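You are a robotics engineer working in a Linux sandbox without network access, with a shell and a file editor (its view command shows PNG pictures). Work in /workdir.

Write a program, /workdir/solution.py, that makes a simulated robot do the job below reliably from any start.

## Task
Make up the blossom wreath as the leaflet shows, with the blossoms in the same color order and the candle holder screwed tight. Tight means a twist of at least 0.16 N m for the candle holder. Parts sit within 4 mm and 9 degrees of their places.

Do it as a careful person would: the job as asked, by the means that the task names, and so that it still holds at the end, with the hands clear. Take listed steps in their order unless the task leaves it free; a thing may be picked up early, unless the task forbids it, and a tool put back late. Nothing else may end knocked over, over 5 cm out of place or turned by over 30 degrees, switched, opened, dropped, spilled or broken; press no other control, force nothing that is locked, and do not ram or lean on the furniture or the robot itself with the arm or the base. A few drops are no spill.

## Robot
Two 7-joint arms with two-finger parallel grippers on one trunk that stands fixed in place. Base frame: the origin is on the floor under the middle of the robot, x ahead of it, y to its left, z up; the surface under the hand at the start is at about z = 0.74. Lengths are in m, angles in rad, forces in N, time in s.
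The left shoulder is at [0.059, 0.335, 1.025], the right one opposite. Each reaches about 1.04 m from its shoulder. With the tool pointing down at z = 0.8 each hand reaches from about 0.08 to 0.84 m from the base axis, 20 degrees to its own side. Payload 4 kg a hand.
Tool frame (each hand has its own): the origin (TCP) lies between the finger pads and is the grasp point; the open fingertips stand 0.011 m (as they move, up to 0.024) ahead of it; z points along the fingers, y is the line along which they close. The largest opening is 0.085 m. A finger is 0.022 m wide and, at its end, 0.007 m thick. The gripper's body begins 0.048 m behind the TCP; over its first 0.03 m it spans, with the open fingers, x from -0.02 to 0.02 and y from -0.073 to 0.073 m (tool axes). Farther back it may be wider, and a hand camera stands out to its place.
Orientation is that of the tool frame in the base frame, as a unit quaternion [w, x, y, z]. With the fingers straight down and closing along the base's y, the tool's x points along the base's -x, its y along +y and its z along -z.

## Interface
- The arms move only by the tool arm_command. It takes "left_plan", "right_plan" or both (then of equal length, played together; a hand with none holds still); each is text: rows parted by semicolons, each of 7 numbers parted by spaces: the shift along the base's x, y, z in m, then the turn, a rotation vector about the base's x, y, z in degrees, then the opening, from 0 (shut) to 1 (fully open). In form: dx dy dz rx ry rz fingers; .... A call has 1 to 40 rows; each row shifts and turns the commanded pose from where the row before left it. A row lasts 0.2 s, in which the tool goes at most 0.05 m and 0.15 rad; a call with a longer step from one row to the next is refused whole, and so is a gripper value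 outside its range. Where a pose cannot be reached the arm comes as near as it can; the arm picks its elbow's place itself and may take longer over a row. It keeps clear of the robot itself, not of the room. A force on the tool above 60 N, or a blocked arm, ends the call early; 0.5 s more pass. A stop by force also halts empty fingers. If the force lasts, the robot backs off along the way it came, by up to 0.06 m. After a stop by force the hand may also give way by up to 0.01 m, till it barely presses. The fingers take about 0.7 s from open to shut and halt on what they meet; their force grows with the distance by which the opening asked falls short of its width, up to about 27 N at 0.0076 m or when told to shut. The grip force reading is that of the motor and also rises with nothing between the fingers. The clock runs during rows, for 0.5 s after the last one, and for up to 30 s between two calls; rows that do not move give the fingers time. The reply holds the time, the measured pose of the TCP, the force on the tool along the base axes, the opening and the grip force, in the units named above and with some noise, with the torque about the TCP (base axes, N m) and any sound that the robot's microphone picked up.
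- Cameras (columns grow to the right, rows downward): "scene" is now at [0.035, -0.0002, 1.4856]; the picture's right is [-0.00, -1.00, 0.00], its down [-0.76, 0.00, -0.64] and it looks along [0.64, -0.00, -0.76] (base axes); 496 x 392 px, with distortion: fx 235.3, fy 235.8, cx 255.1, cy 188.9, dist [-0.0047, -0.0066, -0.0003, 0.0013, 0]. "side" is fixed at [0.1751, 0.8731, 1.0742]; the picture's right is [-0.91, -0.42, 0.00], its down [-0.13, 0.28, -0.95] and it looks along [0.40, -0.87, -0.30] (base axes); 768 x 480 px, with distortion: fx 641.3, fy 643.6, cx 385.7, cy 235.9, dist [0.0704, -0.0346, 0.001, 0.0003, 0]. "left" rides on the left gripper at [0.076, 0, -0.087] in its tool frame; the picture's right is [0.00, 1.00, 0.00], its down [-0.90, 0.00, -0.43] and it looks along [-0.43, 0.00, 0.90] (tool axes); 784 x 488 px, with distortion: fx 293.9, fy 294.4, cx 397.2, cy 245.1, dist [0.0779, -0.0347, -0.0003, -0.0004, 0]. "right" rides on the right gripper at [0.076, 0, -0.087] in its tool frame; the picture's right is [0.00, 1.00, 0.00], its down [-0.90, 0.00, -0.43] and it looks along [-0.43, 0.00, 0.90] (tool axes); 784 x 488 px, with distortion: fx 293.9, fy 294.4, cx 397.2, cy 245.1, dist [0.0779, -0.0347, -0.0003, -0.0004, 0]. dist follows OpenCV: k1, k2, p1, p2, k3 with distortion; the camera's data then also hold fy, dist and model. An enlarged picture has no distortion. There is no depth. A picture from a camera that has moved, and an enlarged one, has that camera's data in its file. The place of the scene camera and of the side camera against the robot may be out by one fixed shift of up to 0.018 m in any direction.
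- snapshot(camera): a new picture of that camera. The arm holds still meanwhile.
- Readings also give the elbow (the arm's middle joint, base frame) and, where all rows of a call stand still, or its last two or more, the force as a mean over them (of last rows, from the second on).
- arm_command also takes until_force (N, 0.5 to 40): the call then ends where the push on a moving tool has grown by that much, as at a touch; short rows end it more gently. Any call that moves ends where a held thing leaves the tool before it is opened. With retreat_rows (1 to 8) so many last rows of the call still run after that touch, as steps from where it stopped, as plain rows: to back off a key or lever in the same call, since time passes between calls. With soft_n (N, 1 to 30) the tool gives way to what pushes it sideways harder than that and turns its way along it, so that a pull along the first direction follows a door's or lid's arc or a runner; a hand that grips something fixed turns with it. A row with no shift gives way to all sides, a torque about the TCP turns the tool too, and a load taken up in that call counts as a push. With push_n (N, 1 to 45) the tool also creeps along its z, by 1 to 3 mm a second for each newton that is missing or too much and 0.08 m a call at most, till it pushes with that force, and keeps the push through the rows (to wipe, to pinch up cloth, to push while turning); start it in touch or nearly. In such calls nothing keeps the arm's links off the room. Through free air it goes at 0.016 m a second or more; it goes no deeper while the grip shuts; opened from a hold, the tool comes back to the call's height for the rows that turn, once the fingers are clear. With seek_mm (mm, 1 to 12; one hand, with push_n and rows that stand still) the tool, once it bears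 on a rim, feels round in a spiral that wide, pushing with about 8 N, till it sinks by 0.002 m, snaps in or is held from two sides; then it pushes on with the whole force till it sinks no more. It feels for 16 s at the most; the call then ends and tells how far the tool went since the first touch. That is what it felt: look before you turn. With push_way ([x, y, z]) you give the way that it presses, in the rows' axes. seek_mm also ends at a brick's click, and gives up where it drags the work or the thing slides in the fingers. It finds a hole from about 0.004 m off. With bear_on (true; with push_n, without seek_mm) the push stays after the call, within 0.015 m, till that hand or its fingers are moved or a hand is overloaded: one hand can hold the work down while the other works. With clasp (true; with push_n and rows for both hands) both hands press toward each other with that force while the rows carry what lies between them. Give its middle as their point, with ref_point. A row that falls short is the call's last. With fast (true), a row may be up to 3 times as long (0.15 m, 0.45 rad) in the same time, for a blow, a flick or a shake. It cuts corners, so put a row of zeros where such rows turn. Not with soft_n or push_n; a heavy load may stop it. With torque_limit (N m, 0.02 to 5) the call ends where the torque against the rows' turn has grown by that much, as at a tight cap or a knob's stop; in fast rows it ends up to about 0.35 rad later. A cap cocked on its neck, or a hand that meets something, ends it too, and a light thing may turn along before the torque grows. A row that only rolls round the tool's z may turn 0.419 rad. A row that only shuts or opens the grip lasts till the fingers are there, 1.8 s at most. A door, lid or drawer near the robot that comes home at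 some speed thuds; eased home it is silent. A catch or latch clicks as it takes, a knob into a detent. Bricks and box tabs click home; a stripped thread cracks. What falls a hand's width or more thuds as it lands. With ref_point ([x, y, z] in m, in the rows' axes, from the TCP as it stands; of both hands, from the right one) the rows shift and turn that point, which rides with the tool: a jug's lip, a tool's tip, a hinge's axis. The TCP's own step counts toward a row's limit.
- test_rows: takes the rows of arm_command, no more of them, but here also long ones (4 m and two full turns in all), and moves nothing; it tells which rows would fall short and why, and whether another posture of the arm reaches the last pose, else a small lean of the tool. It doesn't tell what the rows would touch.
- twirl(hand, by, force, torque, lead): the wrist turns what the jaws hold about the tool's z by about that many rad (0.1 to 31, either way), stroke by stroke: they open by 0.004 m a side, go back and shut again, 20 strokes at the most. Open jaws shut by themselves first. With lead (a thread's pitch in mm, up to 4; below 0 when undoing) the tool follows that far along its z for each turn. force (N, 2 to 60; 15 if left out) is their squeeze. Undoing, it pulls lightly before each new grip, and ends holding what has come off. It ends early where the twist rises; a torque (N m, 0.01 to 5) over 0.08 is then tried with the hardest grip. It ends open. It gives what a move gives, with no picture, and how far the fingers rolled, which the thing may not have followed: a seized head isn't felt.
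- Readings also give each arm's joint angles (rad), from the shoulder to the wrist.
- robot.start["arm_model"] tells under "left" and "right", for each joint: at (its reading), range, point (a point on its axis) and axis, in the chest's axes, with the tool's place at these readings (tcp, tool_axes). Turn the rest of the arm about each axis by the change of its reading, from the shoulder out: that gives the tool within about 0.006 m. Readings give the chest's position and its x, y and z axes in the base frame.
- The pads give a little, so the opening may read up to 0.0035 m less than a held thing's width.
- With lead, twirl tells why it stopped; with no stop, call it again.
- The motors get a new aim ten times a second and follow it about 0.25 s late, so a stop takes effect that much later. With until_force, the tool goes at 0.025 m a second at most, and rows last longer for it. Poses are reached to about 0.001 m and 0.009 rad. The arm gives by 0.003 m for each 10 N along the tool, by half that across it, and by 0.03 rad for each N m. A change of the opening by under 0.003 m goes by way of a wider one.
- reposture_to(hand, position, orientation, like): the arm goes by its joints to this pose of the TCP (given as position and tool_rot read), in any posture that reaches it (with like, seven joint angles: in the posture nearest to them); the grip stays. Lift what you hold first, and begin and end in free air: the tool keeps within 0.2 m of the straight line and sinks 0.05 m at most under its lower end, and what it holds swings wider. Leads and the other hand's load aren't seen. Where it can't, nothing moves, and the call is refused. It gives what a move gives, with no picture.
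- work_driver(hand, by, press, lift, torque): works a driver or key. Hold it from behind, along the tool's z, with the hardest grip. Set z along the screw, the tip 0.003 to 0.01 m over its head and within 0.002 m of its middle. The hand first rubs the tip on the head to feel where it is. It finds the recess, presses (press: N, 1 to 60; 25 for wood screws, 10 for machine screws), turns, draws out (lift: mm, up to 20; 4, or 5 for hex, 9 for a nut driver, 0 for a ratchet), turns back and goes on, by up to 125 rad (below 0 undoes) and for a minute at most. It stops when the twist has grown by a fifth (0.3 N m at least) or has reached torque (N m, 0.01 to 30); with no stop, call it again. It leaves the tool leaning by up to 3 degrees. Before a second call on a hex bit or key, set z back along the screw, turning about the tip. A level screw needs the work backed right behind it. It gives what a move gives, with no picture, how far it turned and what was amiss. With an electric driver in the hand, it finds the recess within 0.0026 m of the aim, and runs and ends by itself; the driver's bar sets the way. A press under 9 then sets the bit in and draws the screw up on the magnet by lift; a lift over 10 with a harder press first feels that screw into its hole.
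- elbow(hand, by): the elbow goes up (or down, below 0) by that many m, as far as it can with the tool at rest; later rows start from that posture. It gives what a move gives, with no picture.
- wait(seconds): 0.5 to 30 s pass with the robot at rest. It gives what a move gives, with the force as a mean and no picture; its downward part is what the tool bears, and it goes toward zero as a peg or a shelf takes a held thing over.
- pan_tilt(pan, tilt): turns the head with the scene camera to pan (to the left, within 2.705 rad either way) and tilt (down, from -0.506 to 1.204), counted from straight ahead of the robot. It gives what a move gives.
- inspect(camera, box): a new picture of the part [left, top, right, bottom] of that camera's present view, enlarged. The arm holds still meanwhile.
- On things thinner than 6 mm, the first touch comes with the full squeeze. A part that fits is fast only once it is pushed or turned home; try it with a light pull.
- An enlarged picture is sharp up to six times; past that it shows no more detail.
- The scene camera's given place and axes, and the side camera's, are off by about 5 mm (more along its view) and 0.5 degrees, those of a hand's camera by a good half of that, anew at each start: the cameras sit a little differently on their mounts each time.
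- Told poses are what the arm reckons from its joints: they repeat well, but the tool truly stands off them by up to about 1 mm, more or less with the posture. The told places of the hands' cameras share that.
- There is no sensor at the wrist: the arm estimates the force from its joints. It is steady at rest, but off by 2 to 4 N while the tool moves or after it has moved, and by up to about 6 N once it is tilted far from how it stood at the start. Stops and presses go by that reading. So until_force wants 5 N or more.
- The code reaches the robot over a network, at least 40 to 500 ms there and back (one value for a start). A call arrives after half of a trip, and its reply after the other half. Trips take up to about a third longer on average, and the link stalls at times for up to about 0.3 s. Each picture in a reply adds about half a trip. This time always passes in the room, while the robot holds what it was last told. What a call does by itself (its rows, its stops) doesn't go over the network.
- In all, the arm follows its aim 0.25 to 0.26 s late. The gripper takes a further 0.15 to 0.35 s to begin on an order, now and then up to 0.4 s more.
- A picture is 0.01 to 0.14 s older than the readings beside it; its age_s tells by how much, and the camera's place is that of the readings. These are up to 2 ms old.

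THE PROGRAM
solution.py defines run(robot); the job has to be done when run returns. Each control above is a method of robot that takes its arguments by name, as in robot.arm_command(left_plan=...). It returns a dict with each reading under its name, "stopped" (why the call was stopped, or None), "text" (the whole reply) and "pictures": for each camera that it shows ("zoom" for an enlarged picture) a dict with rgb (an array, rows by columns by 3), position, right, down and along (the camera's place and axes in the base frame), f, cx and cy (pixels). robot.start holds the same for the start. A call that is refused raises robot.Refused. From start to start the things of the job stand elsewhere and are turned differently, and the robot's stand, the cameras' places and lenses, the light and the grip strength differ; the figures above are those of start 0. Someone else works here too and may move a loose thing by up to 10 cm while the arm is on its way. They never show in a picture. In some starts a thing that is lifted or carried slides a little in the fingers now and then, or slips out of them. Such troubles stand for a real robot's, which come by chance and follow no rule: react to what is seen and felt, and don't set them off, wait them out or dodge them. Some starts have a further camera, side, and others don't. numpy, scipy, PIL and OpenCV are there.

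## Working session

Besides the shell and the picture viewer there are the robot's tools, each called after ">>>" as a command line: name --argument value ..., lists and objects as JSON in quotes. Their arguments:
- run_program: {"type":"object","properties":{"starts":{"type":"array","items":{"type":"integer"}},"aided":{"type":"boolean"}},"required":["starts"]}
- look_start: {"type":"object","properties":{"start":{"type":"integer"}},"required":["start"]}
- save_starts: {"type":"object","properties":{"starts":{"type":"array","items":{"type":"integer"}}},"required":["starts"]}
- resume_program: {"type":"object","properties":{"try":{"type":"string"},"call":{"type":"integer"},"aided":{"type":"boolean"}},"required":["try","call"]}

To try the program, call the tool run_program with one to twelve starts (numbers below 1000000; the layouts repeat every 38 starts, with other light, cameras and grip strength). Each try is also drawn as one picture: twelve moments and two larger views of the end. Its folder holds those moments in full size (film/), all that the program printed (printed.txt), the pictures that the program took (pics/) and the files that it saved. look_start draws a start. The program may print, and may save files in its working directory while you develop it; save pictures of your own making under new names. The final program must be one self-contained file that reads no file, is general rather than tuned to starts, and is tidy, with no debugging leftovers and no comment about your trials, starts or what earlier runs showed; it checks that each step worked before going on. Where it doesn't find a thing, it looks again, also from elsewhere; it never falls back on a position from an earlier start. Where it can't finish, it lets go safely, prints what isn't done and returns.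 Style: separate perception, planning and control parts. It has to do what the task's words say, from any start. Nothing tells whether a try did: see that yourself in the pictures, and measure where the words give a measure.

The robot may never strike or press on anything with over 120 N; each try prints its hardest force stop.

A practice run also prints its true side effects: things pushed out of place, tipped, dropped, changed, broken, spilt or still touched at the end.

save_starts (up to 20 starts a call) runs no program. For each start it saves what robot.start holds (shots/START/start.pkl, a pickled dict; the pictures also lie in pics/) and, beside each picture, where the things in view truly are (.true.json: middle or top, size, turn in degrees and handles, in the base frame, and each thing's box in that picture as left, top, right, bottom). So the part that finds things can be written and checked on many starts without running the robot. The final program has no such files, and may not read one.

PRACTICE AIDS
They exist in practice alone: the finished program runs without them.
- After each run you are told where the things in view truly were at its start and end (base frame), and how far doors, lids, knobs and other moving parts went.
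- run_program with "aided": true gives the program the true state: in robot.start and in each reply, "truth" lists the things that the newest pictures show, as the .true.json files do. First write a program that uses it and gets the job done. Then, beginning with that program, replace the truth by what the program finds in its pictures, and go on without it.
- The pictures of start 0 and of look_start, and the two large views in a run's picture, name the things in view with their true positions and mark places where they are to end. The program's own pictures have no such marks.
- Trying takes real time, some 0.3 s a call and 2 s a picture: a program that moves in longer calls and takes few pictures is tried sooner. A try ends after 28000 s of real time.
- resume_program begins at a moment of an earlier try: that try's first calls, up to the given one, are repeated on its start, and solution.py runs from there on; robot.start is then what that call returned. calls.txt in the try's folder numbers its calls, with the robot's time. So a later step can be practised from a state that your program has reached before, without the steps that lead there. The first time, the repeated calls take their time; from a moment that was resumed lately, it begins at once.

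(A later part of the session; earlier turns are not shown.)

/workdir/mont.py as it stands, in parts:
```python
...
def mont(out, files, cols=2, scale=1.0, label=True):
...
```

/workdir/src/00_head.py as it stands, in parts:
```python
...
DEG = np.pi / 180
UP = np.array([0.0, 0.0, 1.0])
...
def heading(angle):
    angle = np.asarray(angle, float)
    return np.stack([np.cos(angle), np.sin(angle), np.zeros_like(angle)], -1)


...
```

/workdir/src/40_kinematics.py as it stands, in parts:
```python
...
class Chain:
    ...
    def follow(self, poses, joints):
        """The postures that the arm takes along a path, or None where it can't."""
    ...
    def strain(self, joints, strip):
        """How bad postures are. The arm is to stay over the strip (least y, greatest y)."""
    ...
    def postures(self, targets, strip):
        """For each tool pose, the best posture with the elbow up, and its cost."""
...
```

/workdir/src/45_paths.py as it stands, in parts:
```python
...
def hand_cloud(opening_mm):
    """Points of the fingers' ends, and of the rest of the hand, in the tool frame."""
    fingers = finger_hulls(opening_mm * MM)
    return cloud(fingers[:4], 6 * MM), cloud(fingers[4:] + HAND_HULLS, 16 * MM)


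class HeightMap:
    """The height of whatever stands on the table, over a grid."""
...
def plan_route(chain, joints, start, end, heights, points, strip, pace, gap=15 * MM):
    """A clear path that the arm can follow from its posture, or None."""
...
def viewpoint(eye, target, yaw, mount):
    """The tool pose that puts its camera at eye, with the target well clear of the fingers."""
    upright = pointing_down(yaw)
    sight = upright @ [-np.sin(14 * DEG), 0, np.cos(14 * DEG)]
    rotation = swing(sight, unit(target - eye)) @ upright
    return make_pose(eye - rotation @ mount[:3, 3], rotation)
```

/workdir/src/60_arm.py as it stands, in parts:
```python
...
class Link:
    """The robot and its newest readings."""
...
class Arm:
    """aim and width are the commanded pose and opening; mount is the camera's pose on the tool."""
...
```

```bash
cd /workdir && cat src/40_kinematics.py src/45_paths.py src/60_arm.py dev/collect.py dev/common.py mont.py
```

```text
# =============================================================================
# Planning: the arms' postures
# =============================================================================


class Chain:
    """One arm's joints. All methods take and give arrays of many postures at once."""

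    def __init__(self, model, chest):
        self.rest = np.array(model["at"])
        self.low, self.high = np.array(model["range"]).T
        self.points = apply(chest, model["point"])
        self.axes = unit(model["axis"]) @ chest[:3, :3].T
        self.tool = chest @ make_pose(model["tcp"], turn(rotvec(np.array(model["tool_axes"]).T)))

    def forward(self, joints):
        """The tool's poses, and a point on each joint's axis with that axis."""
        joints = np.atleast_2d(joints)
        poses = np.tile(np.eye(4), (len(joints), 1, 1))
        points, axes = [], []
        for angle, point, axis in zip((joints - self.rest).T, self.points, self.axes):
            points.append(poses[:, :3, :3] @ point + poses[:, :3, 3])
            axes.append(poses[:, :3, :3] @ axis)
            skew = np.cross(np.eye(3), axis)
            own = np.eye(3) + np.sin(angle)[:, None, None] * skew + (1 - np.cos(angle))[:, None, None] * (skew @ skew)
            poses[:, :3, :3] = poses[:, :3, :3] @ own
            poses[:, :3, 3] = points[-1] - poses[:, :3, :3] @ point
        return poses @ self.tool, np.stack(points, 1), np.stack(axes, 1)

    def solve(self, targets, joints, ease=np.ones(7), rounds=12):
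        """The least change of the joints that reaches the targets, and whether it does."""
        joints = np.array(np.atleast_2d(joints), float)
        for _ in range(rounds):
            poses, points, axes = self.forward(joints)
            miss = np.c_[targets[..., :3, 3] - poses[:, :3, 3],
                         rotvec(targets[..., :3, :3] @ poses[:, :3, :3].transpose(0, 2, 1))]
            slopes = np.concatenate([np.cross(axes, poses[:, None, :3, 3] - points), axes], 2) * ease[:, None]
            gram = slopes.transpose(0, 2, 1) @ slopes + 1e-4 * np.eye(6)
            change = (slopes @ np.linalg.solve(gram, miss[..., None]))[..., 0] * ease
            joints += change / np.maximum(1, np.abs(change).max(1, keepdims=True) / 0.5)
        return joints, np.abs(miss).max(1) < 2e-3

    def follow(self, poses, joints):
        """The postures that the arm takes along a path, or None where it can't."""
        track = []
        for pose in poses:
            joints, reached = self.solve(pose, joints, rounds=4)
            if not reached[0]:
                return None
            track.append(joints[0])
        return np.array(track)

    def strain(self, joints, strip):
        """How bad postures are. The arm is to stay over the strip (least y, greatest y)."""
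        joints = np.atleast_2d(joints)
        points = self.forward(joints)[1]
        elbow, wrist = points[:, 3], points[:, 5]
        slack = np.minimum(joints - self.low, self.high - joints)
        sideways = np.c_[elbow[:, 1], wrist[:, 1]]
        outside = np.maximum(0, np.maximum(strip[0] - sideways, sideways - strip[1])).max(1)
        cost = (outside / 0.015) ** 2 + (np.maximum(0, 0.4 - slack) ** 2).sum(1) * 15
        cost += np.maximum(0, 0.3 - abs(joints[:, 5])) * 4
        barred = (slack.min(1) < 0.08) | (elbow[:, 2] < points[:, 1, 2] + 0.05) | (wrist[:, 0] < 0.14)
        return np.where(barred, np.inf, cost)

    def postures(self, targets, strip):
        """For each tool pose, the best posture with the elbow up, and its cost."""
        swivels = np.array([0, -0.5, 0.5, -1.0, 1.0])
        targets = np.repeat(np.reshape(targets, (-1, 4, 4)), len(swivels), 0)
        joints = np.tile([0, 0.6, 0, 1.6, 0, 0.95, 0], (len(targets), 1))
        joints[:, 2] = np.resize(swivels, len(targets))
        hand_length = np.linalg.norm(self.tool[:3, 3] - self.points[5])
        wanted = targets[:, :3, 3] - hand_length * targets[:, :3, 2] - self.points[0]
        present = self.forward(joints)[1][:, 5] - self.points[0]
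        joints[:, 0] = wrap(azimuth(wanted.T) - azimuth(present.T)) * self.axes[0, 2]
        poses, _, axes = self.forward(joints)
        rest = poses[:, :3, :3].transpose(0, 2, 1) @ targets[:, :3, :3]
        joints[:, 6] = (np.arctan2(rest[:, 1, 0] - rest[:, 0, 1], rest[:, 0, 0] + rest[:, 1, 1])
                        * (axes[:, 6] * poses[:, :3, 2]).sum(1))
        fixed_swivel = 1.0 - np.eye(7)[2]
        joints = self.solve(targets, joints, fixed_swivel, rounds=10)[0]
        flipped = joints * [1, 1, 1, 1, 1, -1, 1] + [0, 0, 0, 0, np.pi, 0, np.pi]
        joints = np.stack([joints, flipped], 1).reshape(-1, 7)
        joints, reached = self.solve(np.repeat(targets, 2, 0), joints, fixed_swivel, rounds=4)
        joints = wrap(joints)
        cost = self.strain(joints, strip) + 0.4 * abs(joints[:, 2]) + 0.2 * abs(joints[:, 4])
        cost = np.where(reached, cost, np.inf).reshape(-1, 2 * len(swivels))
        best = np.arange(len(cost)), cost.argmin(1)
        return joints.reshape(len(cost), -1, 7)[best], cost[best]
# =============================================================================
# Planning: free room and paths
# =============================================================================


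def cloud(hulls, spacing):
    """Points on the edges and diagonals of hulls, about one in each cell of that size."""
    points = np.concatenate([np.linspace(a, b, int(np.linalg.norm(a - b) / spacing) + 2)
                             for hull in hulls for a, b in combinations(hull, 2)])
    points = np.concatenate(list(hulls) + [points])
    return points[np.unique(np.round(points / spacing), axis=0, return_index=True)[1]]


@lru_cache(maxsize=None)
def hand_cloud(opening_mm):
    """Points of the fingers' ends, and of the rest of the hand, in the tool frame."""
    fingers = finger_hulls(opening_mm * MM)
    return cloud(fingers[:4], 6 * MM), cloud(fingers[4:] + HAND_HULLS, 16 * MM)


class HeightMap:
    """The height of whatever stands on the table, over a grid."""

    CELL, CORNER, SIZE = 3 * MM, np.array([-0.1, -1.0]), (670, 440)

    def __init__(self, ground, hulls):
        heights = np.full(self.SIZE, ground, np.float32)
        for hull in sorted(hulls, key=lambda h: h[:, 2].max()):
            cv2.fillConvexPoly(heights, cv2.convexHull(self.cells(hull)), float(max(ground, hull[:, 2].max())))
        self._grown = {0: heights}

    def cells(self, points):
        cells = np.round((points[..., :2] - self.CORNER) / self.CELL).astype(np.int32)
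        return np.clip(cells, 0, np.array(self.SIZE[::-1], np.int32) - 1)

    def clearance(self, poses, points, berth):
        """For each pose, the least height of its points over anything within berth of them."""
        grow = int(round(berth / self.CELL))
        if grow not in self._grown:
            disc = cv2.getStructuringElement(cv2.MORPH_ELLIPSE, (2 * grow + 1,) * 2)
            self._grown[grow] = cv2.dilate(self._grown[0], disc)
        poses = np.reshape(poses, (-1, 4, 4))
        placed = points @ poses[:, :3, :3].transpose(0, 2, 1) + poses[:, None, :3, 3]
        cells = self.cells(placed)
        return (placed[..., 2] - self._grown[grow][cells[..., 1], cells[..., 0]]).min(1)


def straight(start, end, pace, spin=0.14):
    """Poses from start (left out) to end, at most pace and spin apart."""
    step = step_between(start, end)
    count = int(np.ceil(max(np.linalg.norm(step[:3]) / pace, np.linalg.norm(step[3:]) / spin, 1e-9)))
    return [nudged(start, step * k / count) for k in range(1, count + 1)]


def roll_between(start, end):
    """The turn about the tool's z that is left once that axis is swung into place."""
    rest = (swing(start[:3, 2], end[:3, 2]) @ start[:3, :3]).T @ end[:3, :3]
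    return np.arctan2(rest[1, 0], rest[0, 0])


def sweep(start, end, roll, bow, pace):
    """Poses from start to end that roll the tool by roll and bow out sideways by bow."""
    way = end[:3, 3] - start[:3, 3]
    lean = rotvec(swing(start[:3, 2], end[:3, 2]))
    count = int(max((np.linalg.norm(way) + abs(bow)) / pace, np.hypot(np.linalg.norm(lean), roll) / 0.14)) + 1
    aside = bow * unit(np.cross(way, UP))
    return np.array([spun(nudged(start, np.r_[s * way + np.sin(np.pi * s) * aside, s * lean]), s * roll)
                     for s in np.linspace(0, 1, count + 1)])


def lifted_over(heights, poses, points, gap):
    """The poses raised into one arch that keeps the points gap above everything."""
    needed = poses[:, 2, 3] + np.maximum(0, gap - heights.clearance(poses, points, 15 * MM))
    poses = poses.copy()
    poses[:, 2, 3] = np.minimum(np.maximum.accumulate(needed), np.maximum.accumulate(needed[::-1])[::-1])
    return poses


def plan_route(chain, joints, start, end, heights, points, strip, pace, gap=15 * MM):
    """A clear path that the arm can follow from its posture, or None."""
    short = roll_between(start, end)
    bearable = max(chain.strain(joints, strip)[0], chain.postures(end, strip)[1][0]) + 0.7
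    bows = np.array([0, -0.15, 0.15, -0.3, 0.3, -0.45, 0.45]) * min(0.3, flat_distance(start[:3, 3], end[:3, 3]))
    for roll in (short, short - np.copysign(2 * np.pi, short)):
        arches = [lifted_over(heights, sweep(start, end, roll, bow, pace), points, gap) for bow in bows]
        arch = arches[np.argmin([a[:, 2, 3].max() + 0.25 * abs(bow) for a, bow in zip(arches, bows)])]
        path = [start]
        for pose in [*arch, end]:
            if np.abs(step_between(path[-1], pose)).max() > 1e-5:
                path += straight(path[-1], pose, min(1.3 * pace, 0.049), 0.148)
        track = chain.follow(path, joints)
        if track is not None and chain.strain(track, strip).max() <= min(bearable, 1e3):
            return path[1:]
    return None


def viewpoint(eye, target, yaw, mount):
    """The tool pose that puts its camera at eye, with the target well clear of the fingers."""
    upright = pointing_down(yaw)
    sight = upright @ [-np.sin(14 * DEG), 0, np.cos(14 * DEG)]
    rotation = swing(sight, unit(target - eye)) @ upright
    return make_pose(eye - rotation @ mount[:3, 3], rotation)
# =============================================================================
# Control: an arm with its gripper and camera
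# =============================================================================


class Trouble(Exception):
    """A step did not work out."""


class Link:
    """The robot and its newest readings."""

    def __init__(self, robot):
        self.robot, self.readings = robot, robot.start

    def call(self, tool, **arguments):
        try:
            reply = getattr(self.robot, tool)(**arguments)
        except self.robot.Refused as refusal:
            raise Trouble(f"{tool} was refused: {refusal}") from refusal
        if "clock" in reply:
            self.readings = reply
        return reply

    def enlarge(self, camera, whole, points):
        """A picture of the part of a camera's whole view that holds the points."""
        size = np.array(whole.rgb.shape[1::-1])
        pixels = np.clip(whole.project(points), 0, size)
        half = size * np.clip((np.ptp(pixels, axis=0) / size).max(), 1 / 6, 1) / 2
        middle = np.clip((pixels.min(0) + pixels.max(0)) / 2, half, size - half)
        box = np.round(np.r_[middle - half, middle + half]).astype(int).tolist()
        return self.call("inspect", camera=camera, box=box)["pictures"]["zoom"]


class Arm:
    """aim and width are the commanded pose and opening; mount is the camera's pose on the tool."""

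    def __init__(self, link, name):
        self.link, self.name = link, name
        start = link.readings
        chest = make_pose(start["chest position"], np.array(start["chest axes"]).T)
        self.chain = Chain(link.robot.start["arm_model"][name], chest)
        self.side = 1 if name == "left" else -1
        self.aim, self.width = self.pose, min(self.opening, WIDEST)
        self.whole = start["pictures"][name]
        self.mount = inverse(self.pose) @ told_pose(self.whole)

    def reading(self, key):
        return np.array(self.link.readings[f"{self.name}_{key}"])

    @property
    def pose(self):
        return make_pose(self.reading("position"), Rotation.from_quat(np.roll(self.reading("tool_rot"), -1)).as_matrix())

    @property
    def joints(self):
        return self.reading("joint angles")

    @property
    def opening(self):
        return float(self.reading("opening"))

    @property
    def force(self):
        return self.reading("contact_force")

    def run(self, poses, rest=0, **options):
        """Goes through the poses, one a row, and rests. Tells why it was stopped, if it was."""
        poses = list(poses)
        poses += [poses[-1] if poses else self.aim] * rest
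        for first in range(0, len(poses), 40):
            batch = poses[first:first + 40]
            rows = [np.r_[step_between(a, b) / [1, 1, 1, DEG, DEG, DEG], self.width / WIDEST]
                    for a, b in zip([self.aim] + batch, batch)]
            plan = "; ".join(" ".join(f"{value:.6f}" for value in row) for row in rows)
            stopped = self.link.call("arm_command", **{f"{self.name}_plan": plan}, **options)["stopped"]
            self.aim = self.pose if stopped else batch[-1]
            if stopped:
                return stopped
        return None

    def slide(self, pose, pace, rest=0, **options):
        return self.run(straight(self.aim, pose, pace), rest, **options)

    def set_width(self, width, rest=1):
        self.width = float(np.clip(width, 0, WIDEST))
        self.run([], rest)

    def reposture(self, pose, joints):
        self.link.call("reposture_to", hand=self.name, position=pose[:3, 3].tolist(), like=joints.tolist(),
                       orientation=np.roll(Rotation.from_matrix(pose[:3, :3]).as_quat(), 1).tolist())
        self.aim = self.pose

    def look(self, points):
        """An enlarged view of the points, with the fingers masked out."""
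        camera = self.pose @ self.mount
        picture = self.link.enlarge(self.name, View(self.whole, camera), points)
        return View(picture, camera).without(apply(self.pose, h) for h in finger_hulls(self.opening) + [PALM])
import pickle,time
def run(robot):
    link=Link(robot); arms=[Arm(link,n) for n in('left','right')]; out={'start':robot.start['truth']}
    base=find_base([View(p,told_pose(p)) for c,p in robot.start['pictures'].items() if c!='side'],0.76).pose
    c=base[:3,3].copy(); strip=(c[1]-0.53,c[1]+0.6); H=HeightMap(0.865,[])
    def travel(a,T,rest=2):
        path=plan_route(a.chain,a.joints,a.aim,T,H,np.concatenate(hand_cloud(85)),strip,0.045)
        if path is None:
            q,cost=a.chain.postures(T,strip); print('reposture',a.name,T[:3,3],cost,a.joints,q)
            if not np.isfinite(cost[0]): return
            a.reposture(T,q[0]); path=[]
        s=a.run(path,rest)
        if s or np.linalg.norm(a.pose[:3,3]-T[:3,3])>0.002: print('short',s,a.pose[:3,3]-T[:3,3])
    def park(a): travel(a,make_pose([0.40,c[1]+a.side*0.42,1.05],pointing_down(-a.side*90*DEG)),0)
    park(arms[1])
    for a in arms:
        tools,views,bases=[],[],[]
        for yaw,lean,dist in ((160,14,0.30),(70,-6,0.28),(-20,14,0.26),(70,38,0.30)):
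            yaw*=-a.side*DEG; eye=c+dist*(heading(yaw)*np.sin(lean*DEG)+UP*np.cos(lean*DEG))
            travel(a,viewpoint(eye,c,yaw,a.mount)); v=a.look(c+arc(0.15,0,16)[0]); f=fit_bare_base(v,base); base=f.pose
            tools.append(a.pose); views.append(v); bases.append(f.pose); print(a.name,f.pose[:3,3].round(4),round(f.support,2))
        m0=a.mount; a.mount,base=calibrate(tools,views,bases,a.mount); c=base[:3,3].copy()
        print('CAL',a.name,(step_between(m0,a.mount)*1000).round(1),c.round(4),(rotvec(base[:3,:3])/DEG).round(2))
        out[a.name+'_cal']=views; out[a.name+'_base']=base; S=[]
        for dx,dy in ((0.07,0),(-0.07,0),(-0.07,0.19),(0.07,0.19),(0.07,0.38),(-0.07,0.38)):
            eye=c+[dx,a.side*dy,0.31]; tg=c+[dx,a.side*(dy+0.077),0]
            travel(a,viewpoint(eye,tg,-a.side*90*DEG,a.mount)); S.append(a.look(tg+np.array([[-0.27-dx,0,0],[0.27-dx,0,0]])))
        out[a.name+'_survey']=S; park(a)
    w=link.call('snapshot',camera='scene')['pictures']['scene']; W=View(w,told_pose(w)); out['scene']=W
    p=link.enlarge('scene',W,c+np.array([[0.15,0.3,0],[0.15,-0.3,0],[0.4,0,0.3]])); out['leaflet']=View(p,told_pose(p))
    for k,v in out.items():
        for x in (v if isinstance(v,list) else [v]):
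            if isinstance(x,View): x._smoothed={}
    out={k:([x.__dict__ if isinstance(x,View) else x for x in v] if isinstance(v,list) else v.__dict__ if isinstance(v,View) else v) for k,v in out.items()}
    pickle.dump(out,open('survey.pkl','wb'))
import os; os.environ["OMP_NUM_THREADS"]=os.environ["OPENBLAS_NUM_THREADS"]="1"
import sys,glob,pickle,json,time
sys.path.insert(0,'/workdir')
for _f in sorted(glob.glob('/workdir/src/*.py')): exec(compile(open(_f).read(),_f,'exec'))
from mont import mont
np.set_printoptions(precision=4,suppress=True,linewidth=200)
def told(p):
    U,_,Vt=np.linalg.svd(np.c_[p['right'],p['down'],p['along']]); return make_pose(p['position'],U@Vt)
def draw(view,items,scale=1,gain=1):
    im=cv2.resize(np.clip(view.rgb*float(gain),0,255).astype(np.uint8),None,fx=scale,fy=scale,interpolation=cv2.INTER_AREA if scale<1 else cv2.INTER_CUBIC)
    for k,(shape,pose) in enumerate(items):
        for u in outline(view,shape,pose)[2]: cv2.circle(im,tuple((((u+.5)*scale-.5)*16).astype(int)),12,(255,0,0),-1,cv2.LINE_AA,4)
    return im
import sys
from PIL import Image, ImageDraw
def mont(out, files, cols=2, scale=1.0, label=True):
    ims=[Image.open(f).convert('RGB') if isinstance(f,str) else (f if isinstance(f,Image.Image) else Image.fromarray(f)) for f in files]
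    ims=[im.resize((int(im.width*scale),int(im.height*scale)),Image.LANCZOS) for im in ims]
    w=max(i.width for i in ims); h=max(i.height for i in ims)
    rows=(len(ims)+cols-1)//cols
    W=Image.new('RGB',(w*cols,h*rows))
    for j,im in enumerate(ims):
        W.paste(im,((j%cols)*w,(j//cols)*h))
        if label and isinstance(files[j],str): ImageDraw.Draw(W).text(((j%cols)*w+2,(j//cols)*h+2),files[j].split('/')[-1],fill=(255,0,0))
    W.save(out)
if __name__=='__main__':
    mont(sys.argv[1],sys.argv[4:],int(sys.argv[2]),float(sys.argv[3]))
```

View /workdir/start0/pics/000_scene.png

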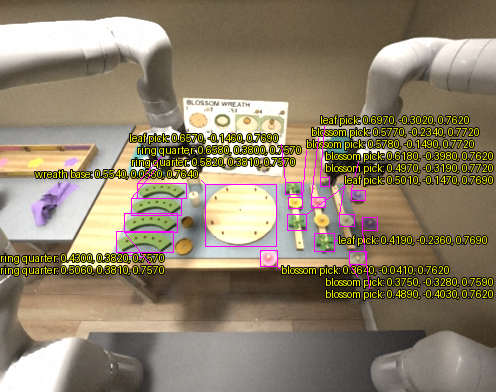

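```bash
cd /workdir && cat runs/006_start0/printed.txt && ls runs/006_start0/pics | head -60 && python -c "
exec(open('dev/common.py').read())
d=pickle.load(open('runs/006_start0/survey.pkl','rb'))
print(d.keys())
print([v['rgb'].shape for v in d['left_survey']+d['right_survey']+d['left_cal']],[v['focal'] for v in d['left_survey']])
mont('v/a.png',[v['rgb'] for v in d['left_survey']],2,0.9)
mont('v/b.png',[v['rgb'] for v in d['right_survey']],2,0.9)
"
```

```text
left [0.555  0.0543 0.7589] 0.83
left [0.5562 0.0561 0.7592] 0.84
left [0.5538 0.0585 0.7594] 0.84
reposture left [ 0.5762547  -0.02234357  0.94851627] [inf] [ 0.653  0.677  0.229  1.29  -0.154  1.19  -0.764] [[ 0.6975273   1.46620406  0.         -0.4         0.27460872  2.42134607
   0.68772853]]
left [0.5539 0.0585 0.7596] 0.83
CAL left [-0.2  2.4 -1.8  1.7 -0.2 -1.9] [0.5543 0.0564 0.7613] [ 0.04  0.03 -0.46]
short None [-0.00150496  0.00052959 -0.00122563]
right [0.5528 0.0588 0.7685] 0.86
right [0.5568 0.056  0.769 ] 0.81
right [0.5569 0.0534 0.7686] 0.86
reposture right [0.58015521 0.13137063 0.94986563] [inf] [ 0.668  0.843 -0.035  0.948  0.03   1.349 -1.049] [[ 0.79827471  1.49044223  0.         -0.4         0.18003034  2.41918606
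   0.51389109]]
right [0.557  0.0535 0.7687] 0.86
CAL right [-2.9 -0.8  6.2  4.2  0.1 -1.7] [0.5549 0.056  0.7626] [-0.03 -0.05 -0.4 ]
000_left.json
000_left.png
000_right.json
000_right.png
000_scene.json
000_scene.png
000_side.json
000_side.png
004_zoom.json
004_zoom.png
006_zoom.json
006_zoom.png
009_zoom.json
009_zoom.png
010_zoom.json
010_zoom.png
012_zoom.json
012_zoom.png
015_zoom.json
015_zoom.png
017_zoom.json
017_zoom.png
019_zoom.json
019_zoom.png
022_zoom.json
022_zoom.png
024_zoom.json
024_zoom.png
028_zoom.json
028_zoom.png
030_zoom.json
030_zoom.png
033_zoom.json
033_zoom.png
034_zoom.json
034_zoom.png
036_zoom.json
036_zoom.png
039_zoom.json
039_zoom.png
041_zoom.json
041_zoom.png
043_zoom.json
043_zoom.png
046_zoom.json
046_zoom.png
048_zoom.json
048_zoom.png
050_scene.json
050_scene.png
051_zoom.json
051_zoom.png
dict_keys(['start', 'left_cal', 'left_base', 'left_survey', 'right_cal', 'right_base', 'right_survey', 'scene', 'leaflet'])
[(488, 784, 3), (488, 784, 3), (488, 784, 3), (488, 784, 3), (488, 784, 3), (488, 784, 3), (488, 784, 3), (488, 784, 3), (488, 784, 3), (488, 784, 3), (488, 784, 3), (488, 784, 3), (488, 784, 3), (488, 784, 3), (488, 784, 3), (488, 784, 3)] [array([447., 447.]), array([447.8, 447.8]), array([449.3, 449.3]), array([447.1, 447.1]), array([447.1, 447.1]), array([447.8, 447.8])]
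```

View /workdir/v/a.png

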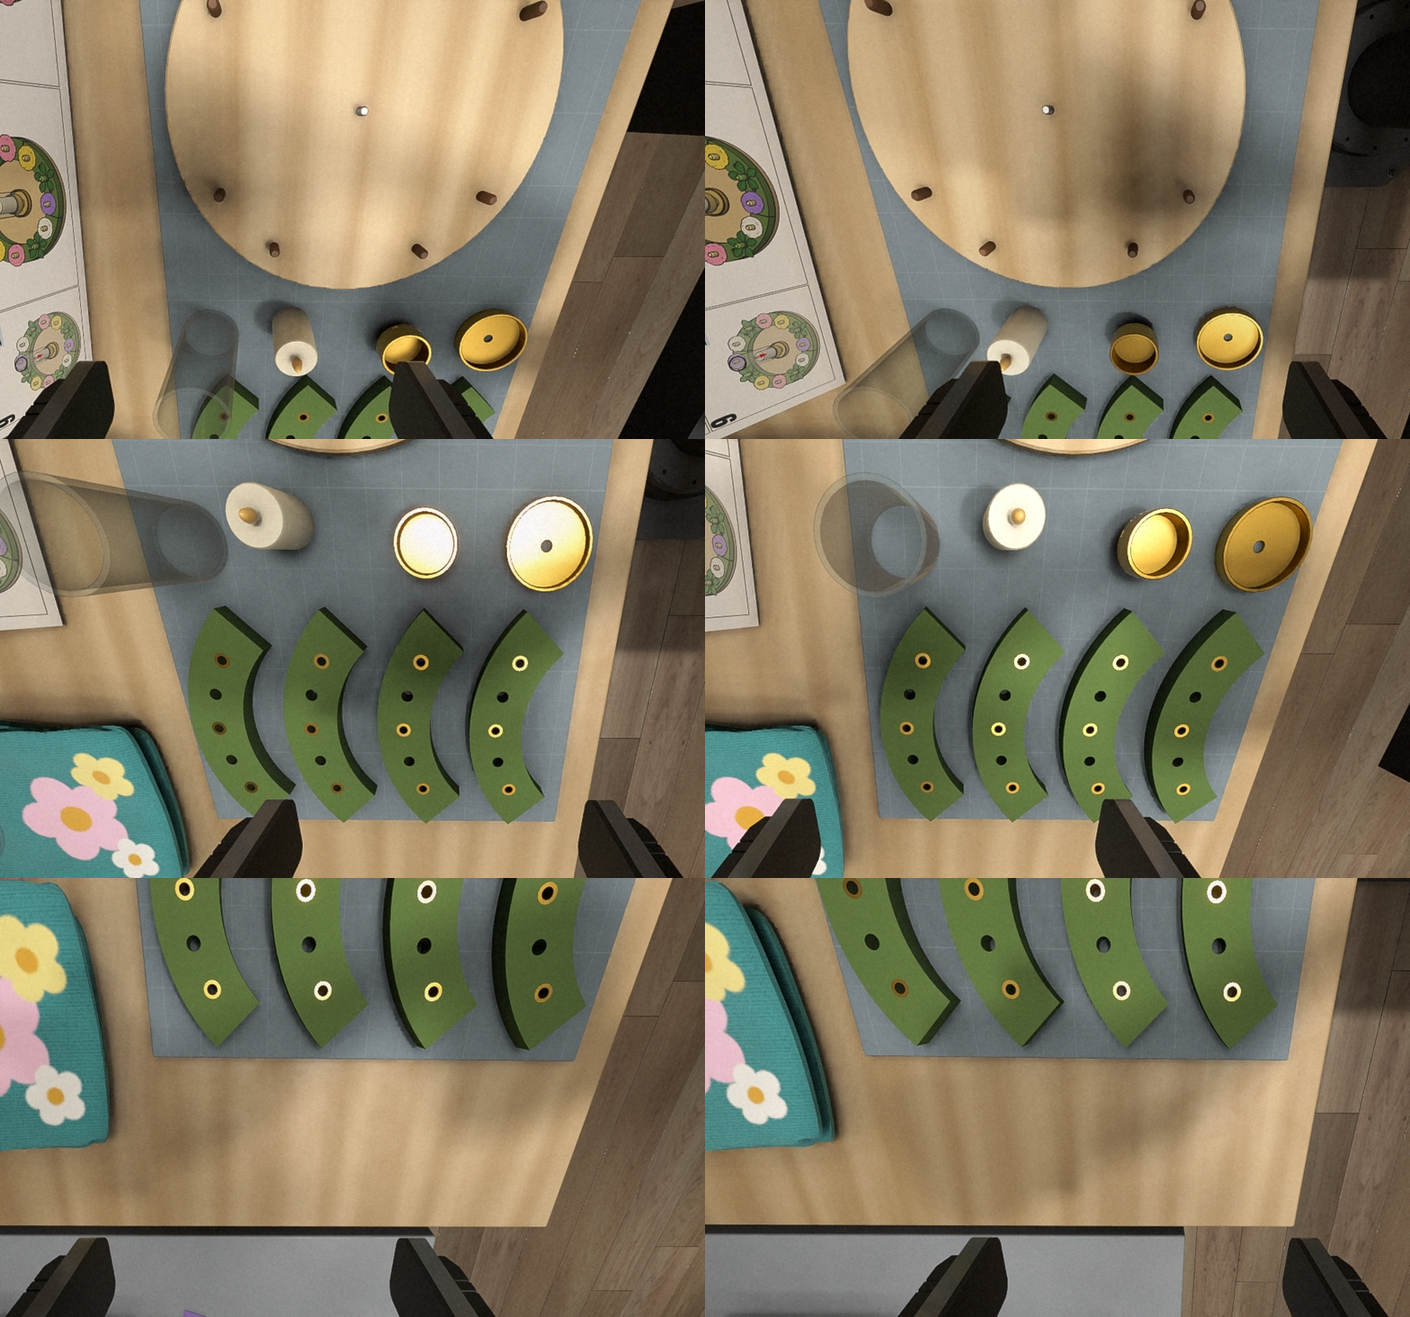

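View /workdir/v/b.png

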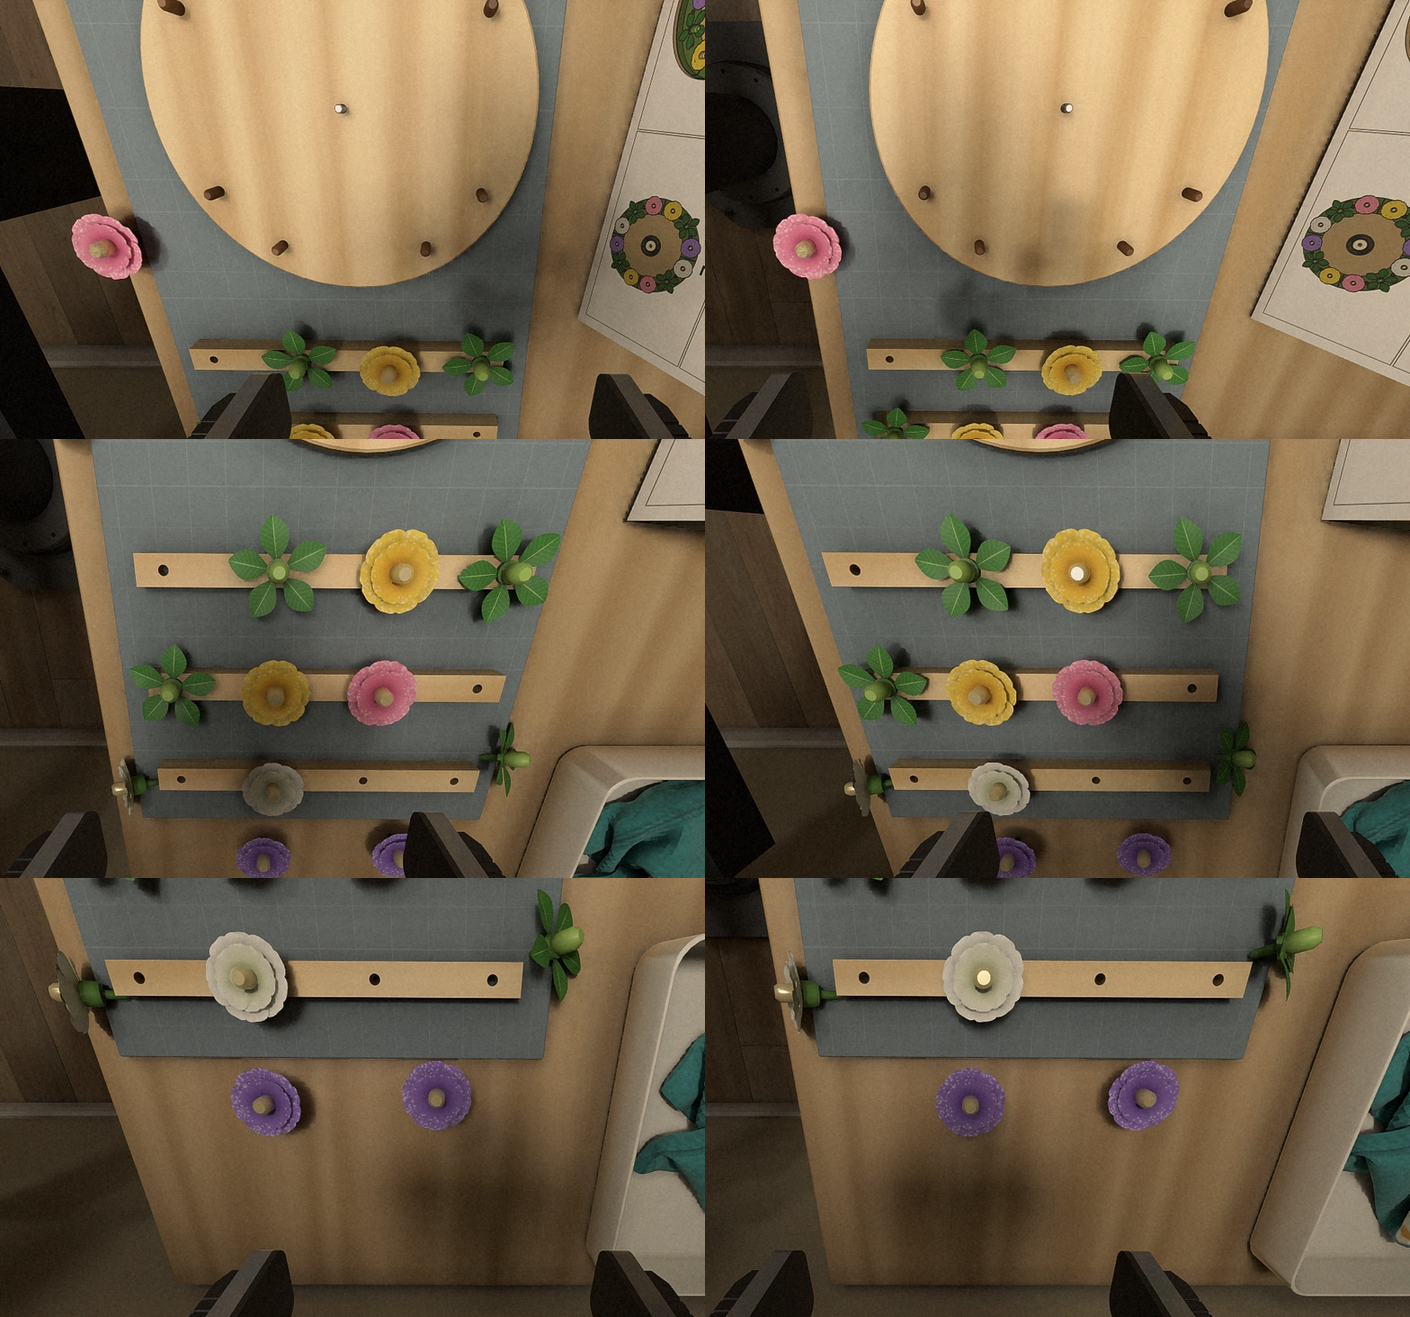

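```bash
cd /workdir && cat > dev/t.py <<'E'
exec(open('dev/common.py').read())
class R: pass
r=R(); r.start=pickle.load(open('shots/0/start.pkl','rb'))
link=Link(r); arms=[Arm(link,n) for n in('left','right')]
H=HeightMap(0.865,[])
for cx,cy in ((0.41,-0.1),(0.41,0.1),(0.57,-0.1),(0.57,0.1)):
  c=np.array([cx,cy,0.762]); strip=(c[1]-0.53,c[1]+0.6)
  for a in arms:
    q=a.joints; T0=a.pose; s=''
    for yaw,lean,dist in ((170,14,0.30),(140,38,0.31),(80,-12,0.28),(-10,14,0.26)):
        yaw*=-a.side*DEG; eye=c+dist*(heading(yaw)*np.sin(lean*DEG)+UP*np.cos(lean*DEG)); T=viewpoint(eye,c,yaw,a.mount)
        p=plan_route(a.chain,q,T0,T,H,np.concatenate(hand_cloud(85)),strip,0.045)
        if p is None: s+=' NONE(%.1f)'%a.chain.postures(T,strip)[1][0]
        else: tr=a.chain.follow(p,q); q=tr[-1]; T0=T; s+=' %d/%.2f/z%.3f'%(len(p),a.chain.strain(tr,strip).max(),T[2,3])
    print(c,a.name,s)
E
python dev/t.py
```

```text
[ 0.41  -0.1    0.762] left  8/0.00/z0.967 5/0.00/z0.958 10/0.00/z0.926 12/0.00/z0.928
[ 0.41  -0.1    0.762] right  4/0.00/z0.966 5/0.00/z0.958 10/0.01/z0.924 12/0.00/z0.928
[0.41  0.1   0.762] left  4/0.00/z0.967 5/0.00/z0.958 10/0.01/z0.926 12/0.00/z0.928
[0.41  0.1   0.762] right  9/0.00/z0.966 5/0.00/z0.958 10/0.00/z0.924 12/0.00/z0.928
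[ 0.57  -0.1    0.762] left  7/0.02/z0.967 5/0.00/z0.958 10/0.00/z0.926 12/0.00/z0.928
[ 0.57  -0.1    0.762] right  5/0.00/z0.966 5/0.00/z0.958 10/0.00/z0.924 12/0.00/z0.928
[0.57  0.1   0.762] left  3/0.00/z0.967 5/0.00/z0.958 10/0.00/z0.926 12/0.00/z0.928
[0.57  0.1   0.762] right  9/0.05/z0.966 5/0.00/z0.958 10/0.00/z0.924 12/0.00/z0.928
```

```bash
cd /workdir && sed -i 's/((160,14,0.30),(70,-6,0.28),(-20,14,0.26),(70,38,0.30))/((170,14,0.30),(140,38,0.31),(80,-12,0.28),(-10,14,0.26))/; s/; print(a.name,f.pose\[:3,3\].round(4),round(f.support,2))/; sup=locals().get("sup",[])+[round(float(f.support),2)]/' dev/collect.py && sed -i "s/(rotvec(base\[:3,:3\])\/DEG).round(2))/(rotvec(base[:3,:3])\/DEG).round(2),sup[-4:])/" dev/collect.py && cat src/*.py dev/collect.py > solution.py && grep -n "CAL\|sup=" solution.py
```

```text
906:            tools.append(a.pose); views.append(v); bases.append(f.pose); sup=locals().get("sup",[])+[round(float(f.support),2)]
908:        print('CAL',a.name,(step_between(m0,a.mount)*1000).round(1),c.round(4),(rotvec(base[:3,:3])/DEG).round(2),sup[-4:])
```

>>> run_program --starts '[0,1,2]' --aided true

```text
start 0: the program ran to its end; ended at 60 s after 45 calls; force stops 0; side effects: none; picture: runs/007_start0/film.png
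truly, at the start (base frame, m): wreath base middle [0.554, 0.056, 0.764], turned -90.0 degrees; ring quarter middle [0.43, 0.382, 0.757], turned 0.0 degrees; ring quarter middle [0.506, 0.381, 0.757], turned 0.0 degrees; ring quarter middle [0.582, 0.381, 0.757], turned 0.0 degrees; ring quarter middle [0.658, 0.38, 0.757], turned 0.0 degrees; blossom pick middle [0.364, -0.041, 0.762], turned -101.0 degrees; leaf pick middle [0.419, -0.236, 0.769], turned -61.0 degrees; blossom pick middle [0.497, -0.319, 0.772], turned -32.0 degrees; blossom pick middle [0.618, -0.398, 0.762], turned 37.0 degrees; leaf pick middle [0.501, -0.147, 0.769], turned 26.0 degrees; blossom pick middle [0.578, -0.149, 0.772], turned 55.0 degrees; blossom pick middle [0.577, -0.234, 0.772], turned 84.0 degrees; leaf pick middle [0.657, -0.146, 0.769], turned 113.0 degrees; blossom pick middle [0.375, -0.328, 0.759], turned -123.0 degrees; blossom pick middle [0.489, -0.403, 0.762], turned 34.0 degrees; leaf pick middle [0.697, -0.302, 0.762], turned -82.0 degrees
truly, at the end (base frame, m): wreath base middle [0.554, 0.056, 0.764], turned -90.0 degrees; ring quarter middle [0.43, 0.382, 0.757], turned 0.0 degrees; ring quarter middle [0.506, 0.381, 0.757], turned 0.0 degrees; ring quarter middle [0.582, 0.381, 0.757], turned 0.0 degrees; ring quarter middle [0.658, 0.38, 0.757], turned 0.0 degrees; blossom pick middle [0.364, -0.041, 0.762], turned -101.0 degrees; leaf pick middle [0.419, -0.236, 0.769], turned -61.0 degrees; blossom pick middle [0.497, -0.319, 0.772], turned -32.0 degrees; blossom pick middle [0.618, -0.398, 0.762], turned 37.0 degrees; leaf pick middle [0.501, -0.147, 0.769], turned 26.0 degrees; blossom pick middle [0.578, -0.149, 0.772], turned 55.0 degrees; blossom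 pick middle [0.577, -0.234, 0.772], turned 84.0 degrees; leaf pick middle [0.657, -0.146, 0.769], turned 113.0 degrees; blossom pick middle [0.375, -0.328, 0.759], turned -123.0 degrees; blossom pick middle [0.489, -0.403, 0.762], turned 34.0 degrees; leaf pick middle [0.697, -0.302, 0.762], turned -82.0 degrees
CAL left [ 0.1  1.9 -2.7 -0.4  0.5 -2.1] [0.5541 0.0565 0.7619] [ 0.06  0.04 -0.46] [0.83, 0.83, 0.86, 0.84]
CAL right [-2.8 -0.9  6.8  4.5 -1.2 -2.2] [0.5547 0.056  0.7621] [-0.04 -0.04 -0.37] [0.86, 0.84, 0.84, 0.85]

start 1: the program ran to its end; ended at 62 s after 45 calls; force stops 0; side effects: none; picture: runs/007_start1/film.png
truly, at the start (base frame, m): wreath base middle [0.565, -0.05, 0.764], turned -90.0 degrees; ring quarter middle [0.39, 0.301, 0.757], turned -178.0 degrees; ring quarter middle [0.514, 0.275, 0.757], turned 0.0 degrees; ring quarter middle [0.59, 0.275, 0.757], turned 0.0 degrees; ring quarter middle [0.666, 0.275, 0.757], turned 0.0 degrees; blossom pick middle [0.43, -0.255, 0.772], turned -90.0 degrees; leaf pick middle [0.385, -0.447, 0.767], turned -107.0 degrees; blossom pick middle [0.64, -0.521, 0.762], turned 56.0 degrees; blossom pick middle [0.665, -0.456, 0.762], turned -78.0 degrees; leaf pick middle [0.513, -0.254, 0.769], turned 26.0 degrees; blossom pick middle [0.59, -0.255, 0.772], turned 55.0 degrees; blossom pick middle [0.59, -0.34, 0.772], turned 84.0 degrees; leaf pick middle [0.669, -0.252, 0.769], turned 113.0 degrees; blossom pick middle [0.496, -0.472, 0.77], turned 53.0 degrees; blossom pick middle [0.769, -0.342, 0.762], turned 163.0 degrees; leaf pick middle [0.667, -0.341, 0.769], turned -160.0 degrees
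truly, at the end (base frame, m): wreath base middle [0.565, -0.05, 0.764], turned -90.0 degrees; ring quarter middle [0.39, 0.301, 0.757], turned -178.0 degrees; ring quarter middle [0.514, 0.275, 0.757], turned 0.0 degrees; ring quarter middle [0.59, 0.275, 0.757], turned 0.0 degrees; ring quarter middle [0.666, 0.275, 0.757], turned 0.0 degrees; blossom pick middle [0.43, -0.255, 0.772], turned -90.0 degrees; leaf pick middle [0.385, -0.447, 0.767], turned -107.0 degrees; blossom pick middle [0.64, -0.521, 0.762], turned 56.0 degrees; blossom pick middle [0.665, -0.456, 0.762], turned -78.0 degrees; leaf pick middle [0.513, -0.254, 0.769], turned 26.0 degrees; blossom pick middle [0.59, -0.255, 0.772], turned 55.0 degrees; blossom pick middle [0.59, -0.34, 0.772], turned 84.0 degrees; leaf pick middle [0.669, -0.252, 0.769], turned 113.0 degrees; blossom pick middle [0.496, -0.472, 0.77], turned 53.0 degrees; blossom pick middle [0.769, -0.342, 0.762], turned 163.0 degrees; leaf pick middle [0.667, -0.341, 0.769], turned -160.0 degrees
CAL left [-0.   0.4 -1.2  2.9 -1.2 -1.8] [ 0.5656 -0.0494  0.7629] [ 0.09 -0.07 -0.07] [0.85, 0.85, 0.86, 0.84]
CAL right [-2.6  2.9 -0.9 -3.2  1.7 -7. ] [ 0.5645 -0.0497  0.7628] [-0.06  0.03  0.11] [0.81, 0.78, 0.79, 0.79]

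start 2: the program ran to its end; ended at 69 s after 45 calls; force stops 0; side effects: none; picture: runs/007_start2/film.png
truly, at the start (base frame, m): wreath base middle [0.515, -0.05, 0.764], turned -90.0 degrees; ring quarter middle [0.352, 0.319, 0.757], turned -18.0 degrees; ring quarter middle [0.464, 0.275, 0.757], turned 0.0 degrees; ring quarter middle [0.54, 0.275, 0.757], turned 0.0 degrees; ring quarter middle [0.616, 0.275, 0.757], turned 0.0 degrees; blossom pick middle [0.332, -0.188, 0.762], turned -113.0 degrees; leaf pick middle [0.332, -0.319, 0.759], turned 104.0 degrees; blossom pick middle [0.46, -0.425, 0.772], turned -32.0 degrees; blossom pick middle [0.649, -0.356, 0.77], turned 91.0 degrees; leaf pick middle [0.393, -0.514, 0.759], turned -176.0 degrees; blossom pick middle [0.324, -0.087, 0.762], turned 166.0 degrees; blossom pick middle [0.54, -0.34, 0.772], turned 84.0 degrees; leaf pick middle [0.651, -0.44, 0.767], turned -70.0 degrees; blossom pick middle [0.38, -0.425, 0.772], turned 142.0 degrees; blossom pick middle [0.54, -0.425, 0.772], turned 171.0 degrees; leaf pick middle [0.558, -0.516, 0.759], turned -94.0 degrees
truly, at the end (base frame, m): wreath base middle [0.515, -0.05, 0.764], turned -90.0 degrees; ring quarter middle [0.352, 0.319, 0.757], turned -18.0 degrees; ring quarter middle [0.464, 0.275, 0.757], turned 0.0 degrees; ring quarter middle [0.54, 0.275, 0.757], turned 0.0 degrees; ring quarter middle [0.616, 0.275, 0.757], turned 0.0 degrees; blossom pick middle [0.332, -0.188, 0.762], turned -113.0 degrees; leaf pick middle [0.332, -0.319, 0.759], turned 104.0 degrees; blossom pick middle [0.46, -0.425, 0.772], turned -32.0 degrees; blossom pick middle [0.649, -0.356, 0.77], turned 91.0 degrees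; leaf pick middle [0.393, -0.514, 0.759], turned -176.0 degrees; blossom pick middle [0.324, -0.087, 0.762], turned 166.0 degrees; blossom pick middle [0.54, -0.34, 0.772], turned 84.0 degrees; leaf pick middle [0.651, -0.44, 0.767], turned -70.0 degrees; blossom pick middle [0.38, -0.425, 0.772], turned 142.0 degrees; blossom pick middle [0.54, -0.425, 0.772], turned 171.0 degrees; leaf pick middle [0.558, -0.516, 0.759], turned -94.0 degrees
CAL left [ 2.1  0.5 -6.2  3.   1.2 -1.8] [ 0.515  -0.05    0.7615] [0.03 0.03 0.04] [0.79, 0.77, 0.8, 0.78]
CAL right [-1.2 -0.5  5.1  2.2  7.6  2.9] [ 0.5156 -0.0496  0.7616] [-0.02 -0.04  0.09] [0.84, 0.81, 0.81, 0.82]
short None [-0.00156485 -0.00022416 -0.00152341]
```

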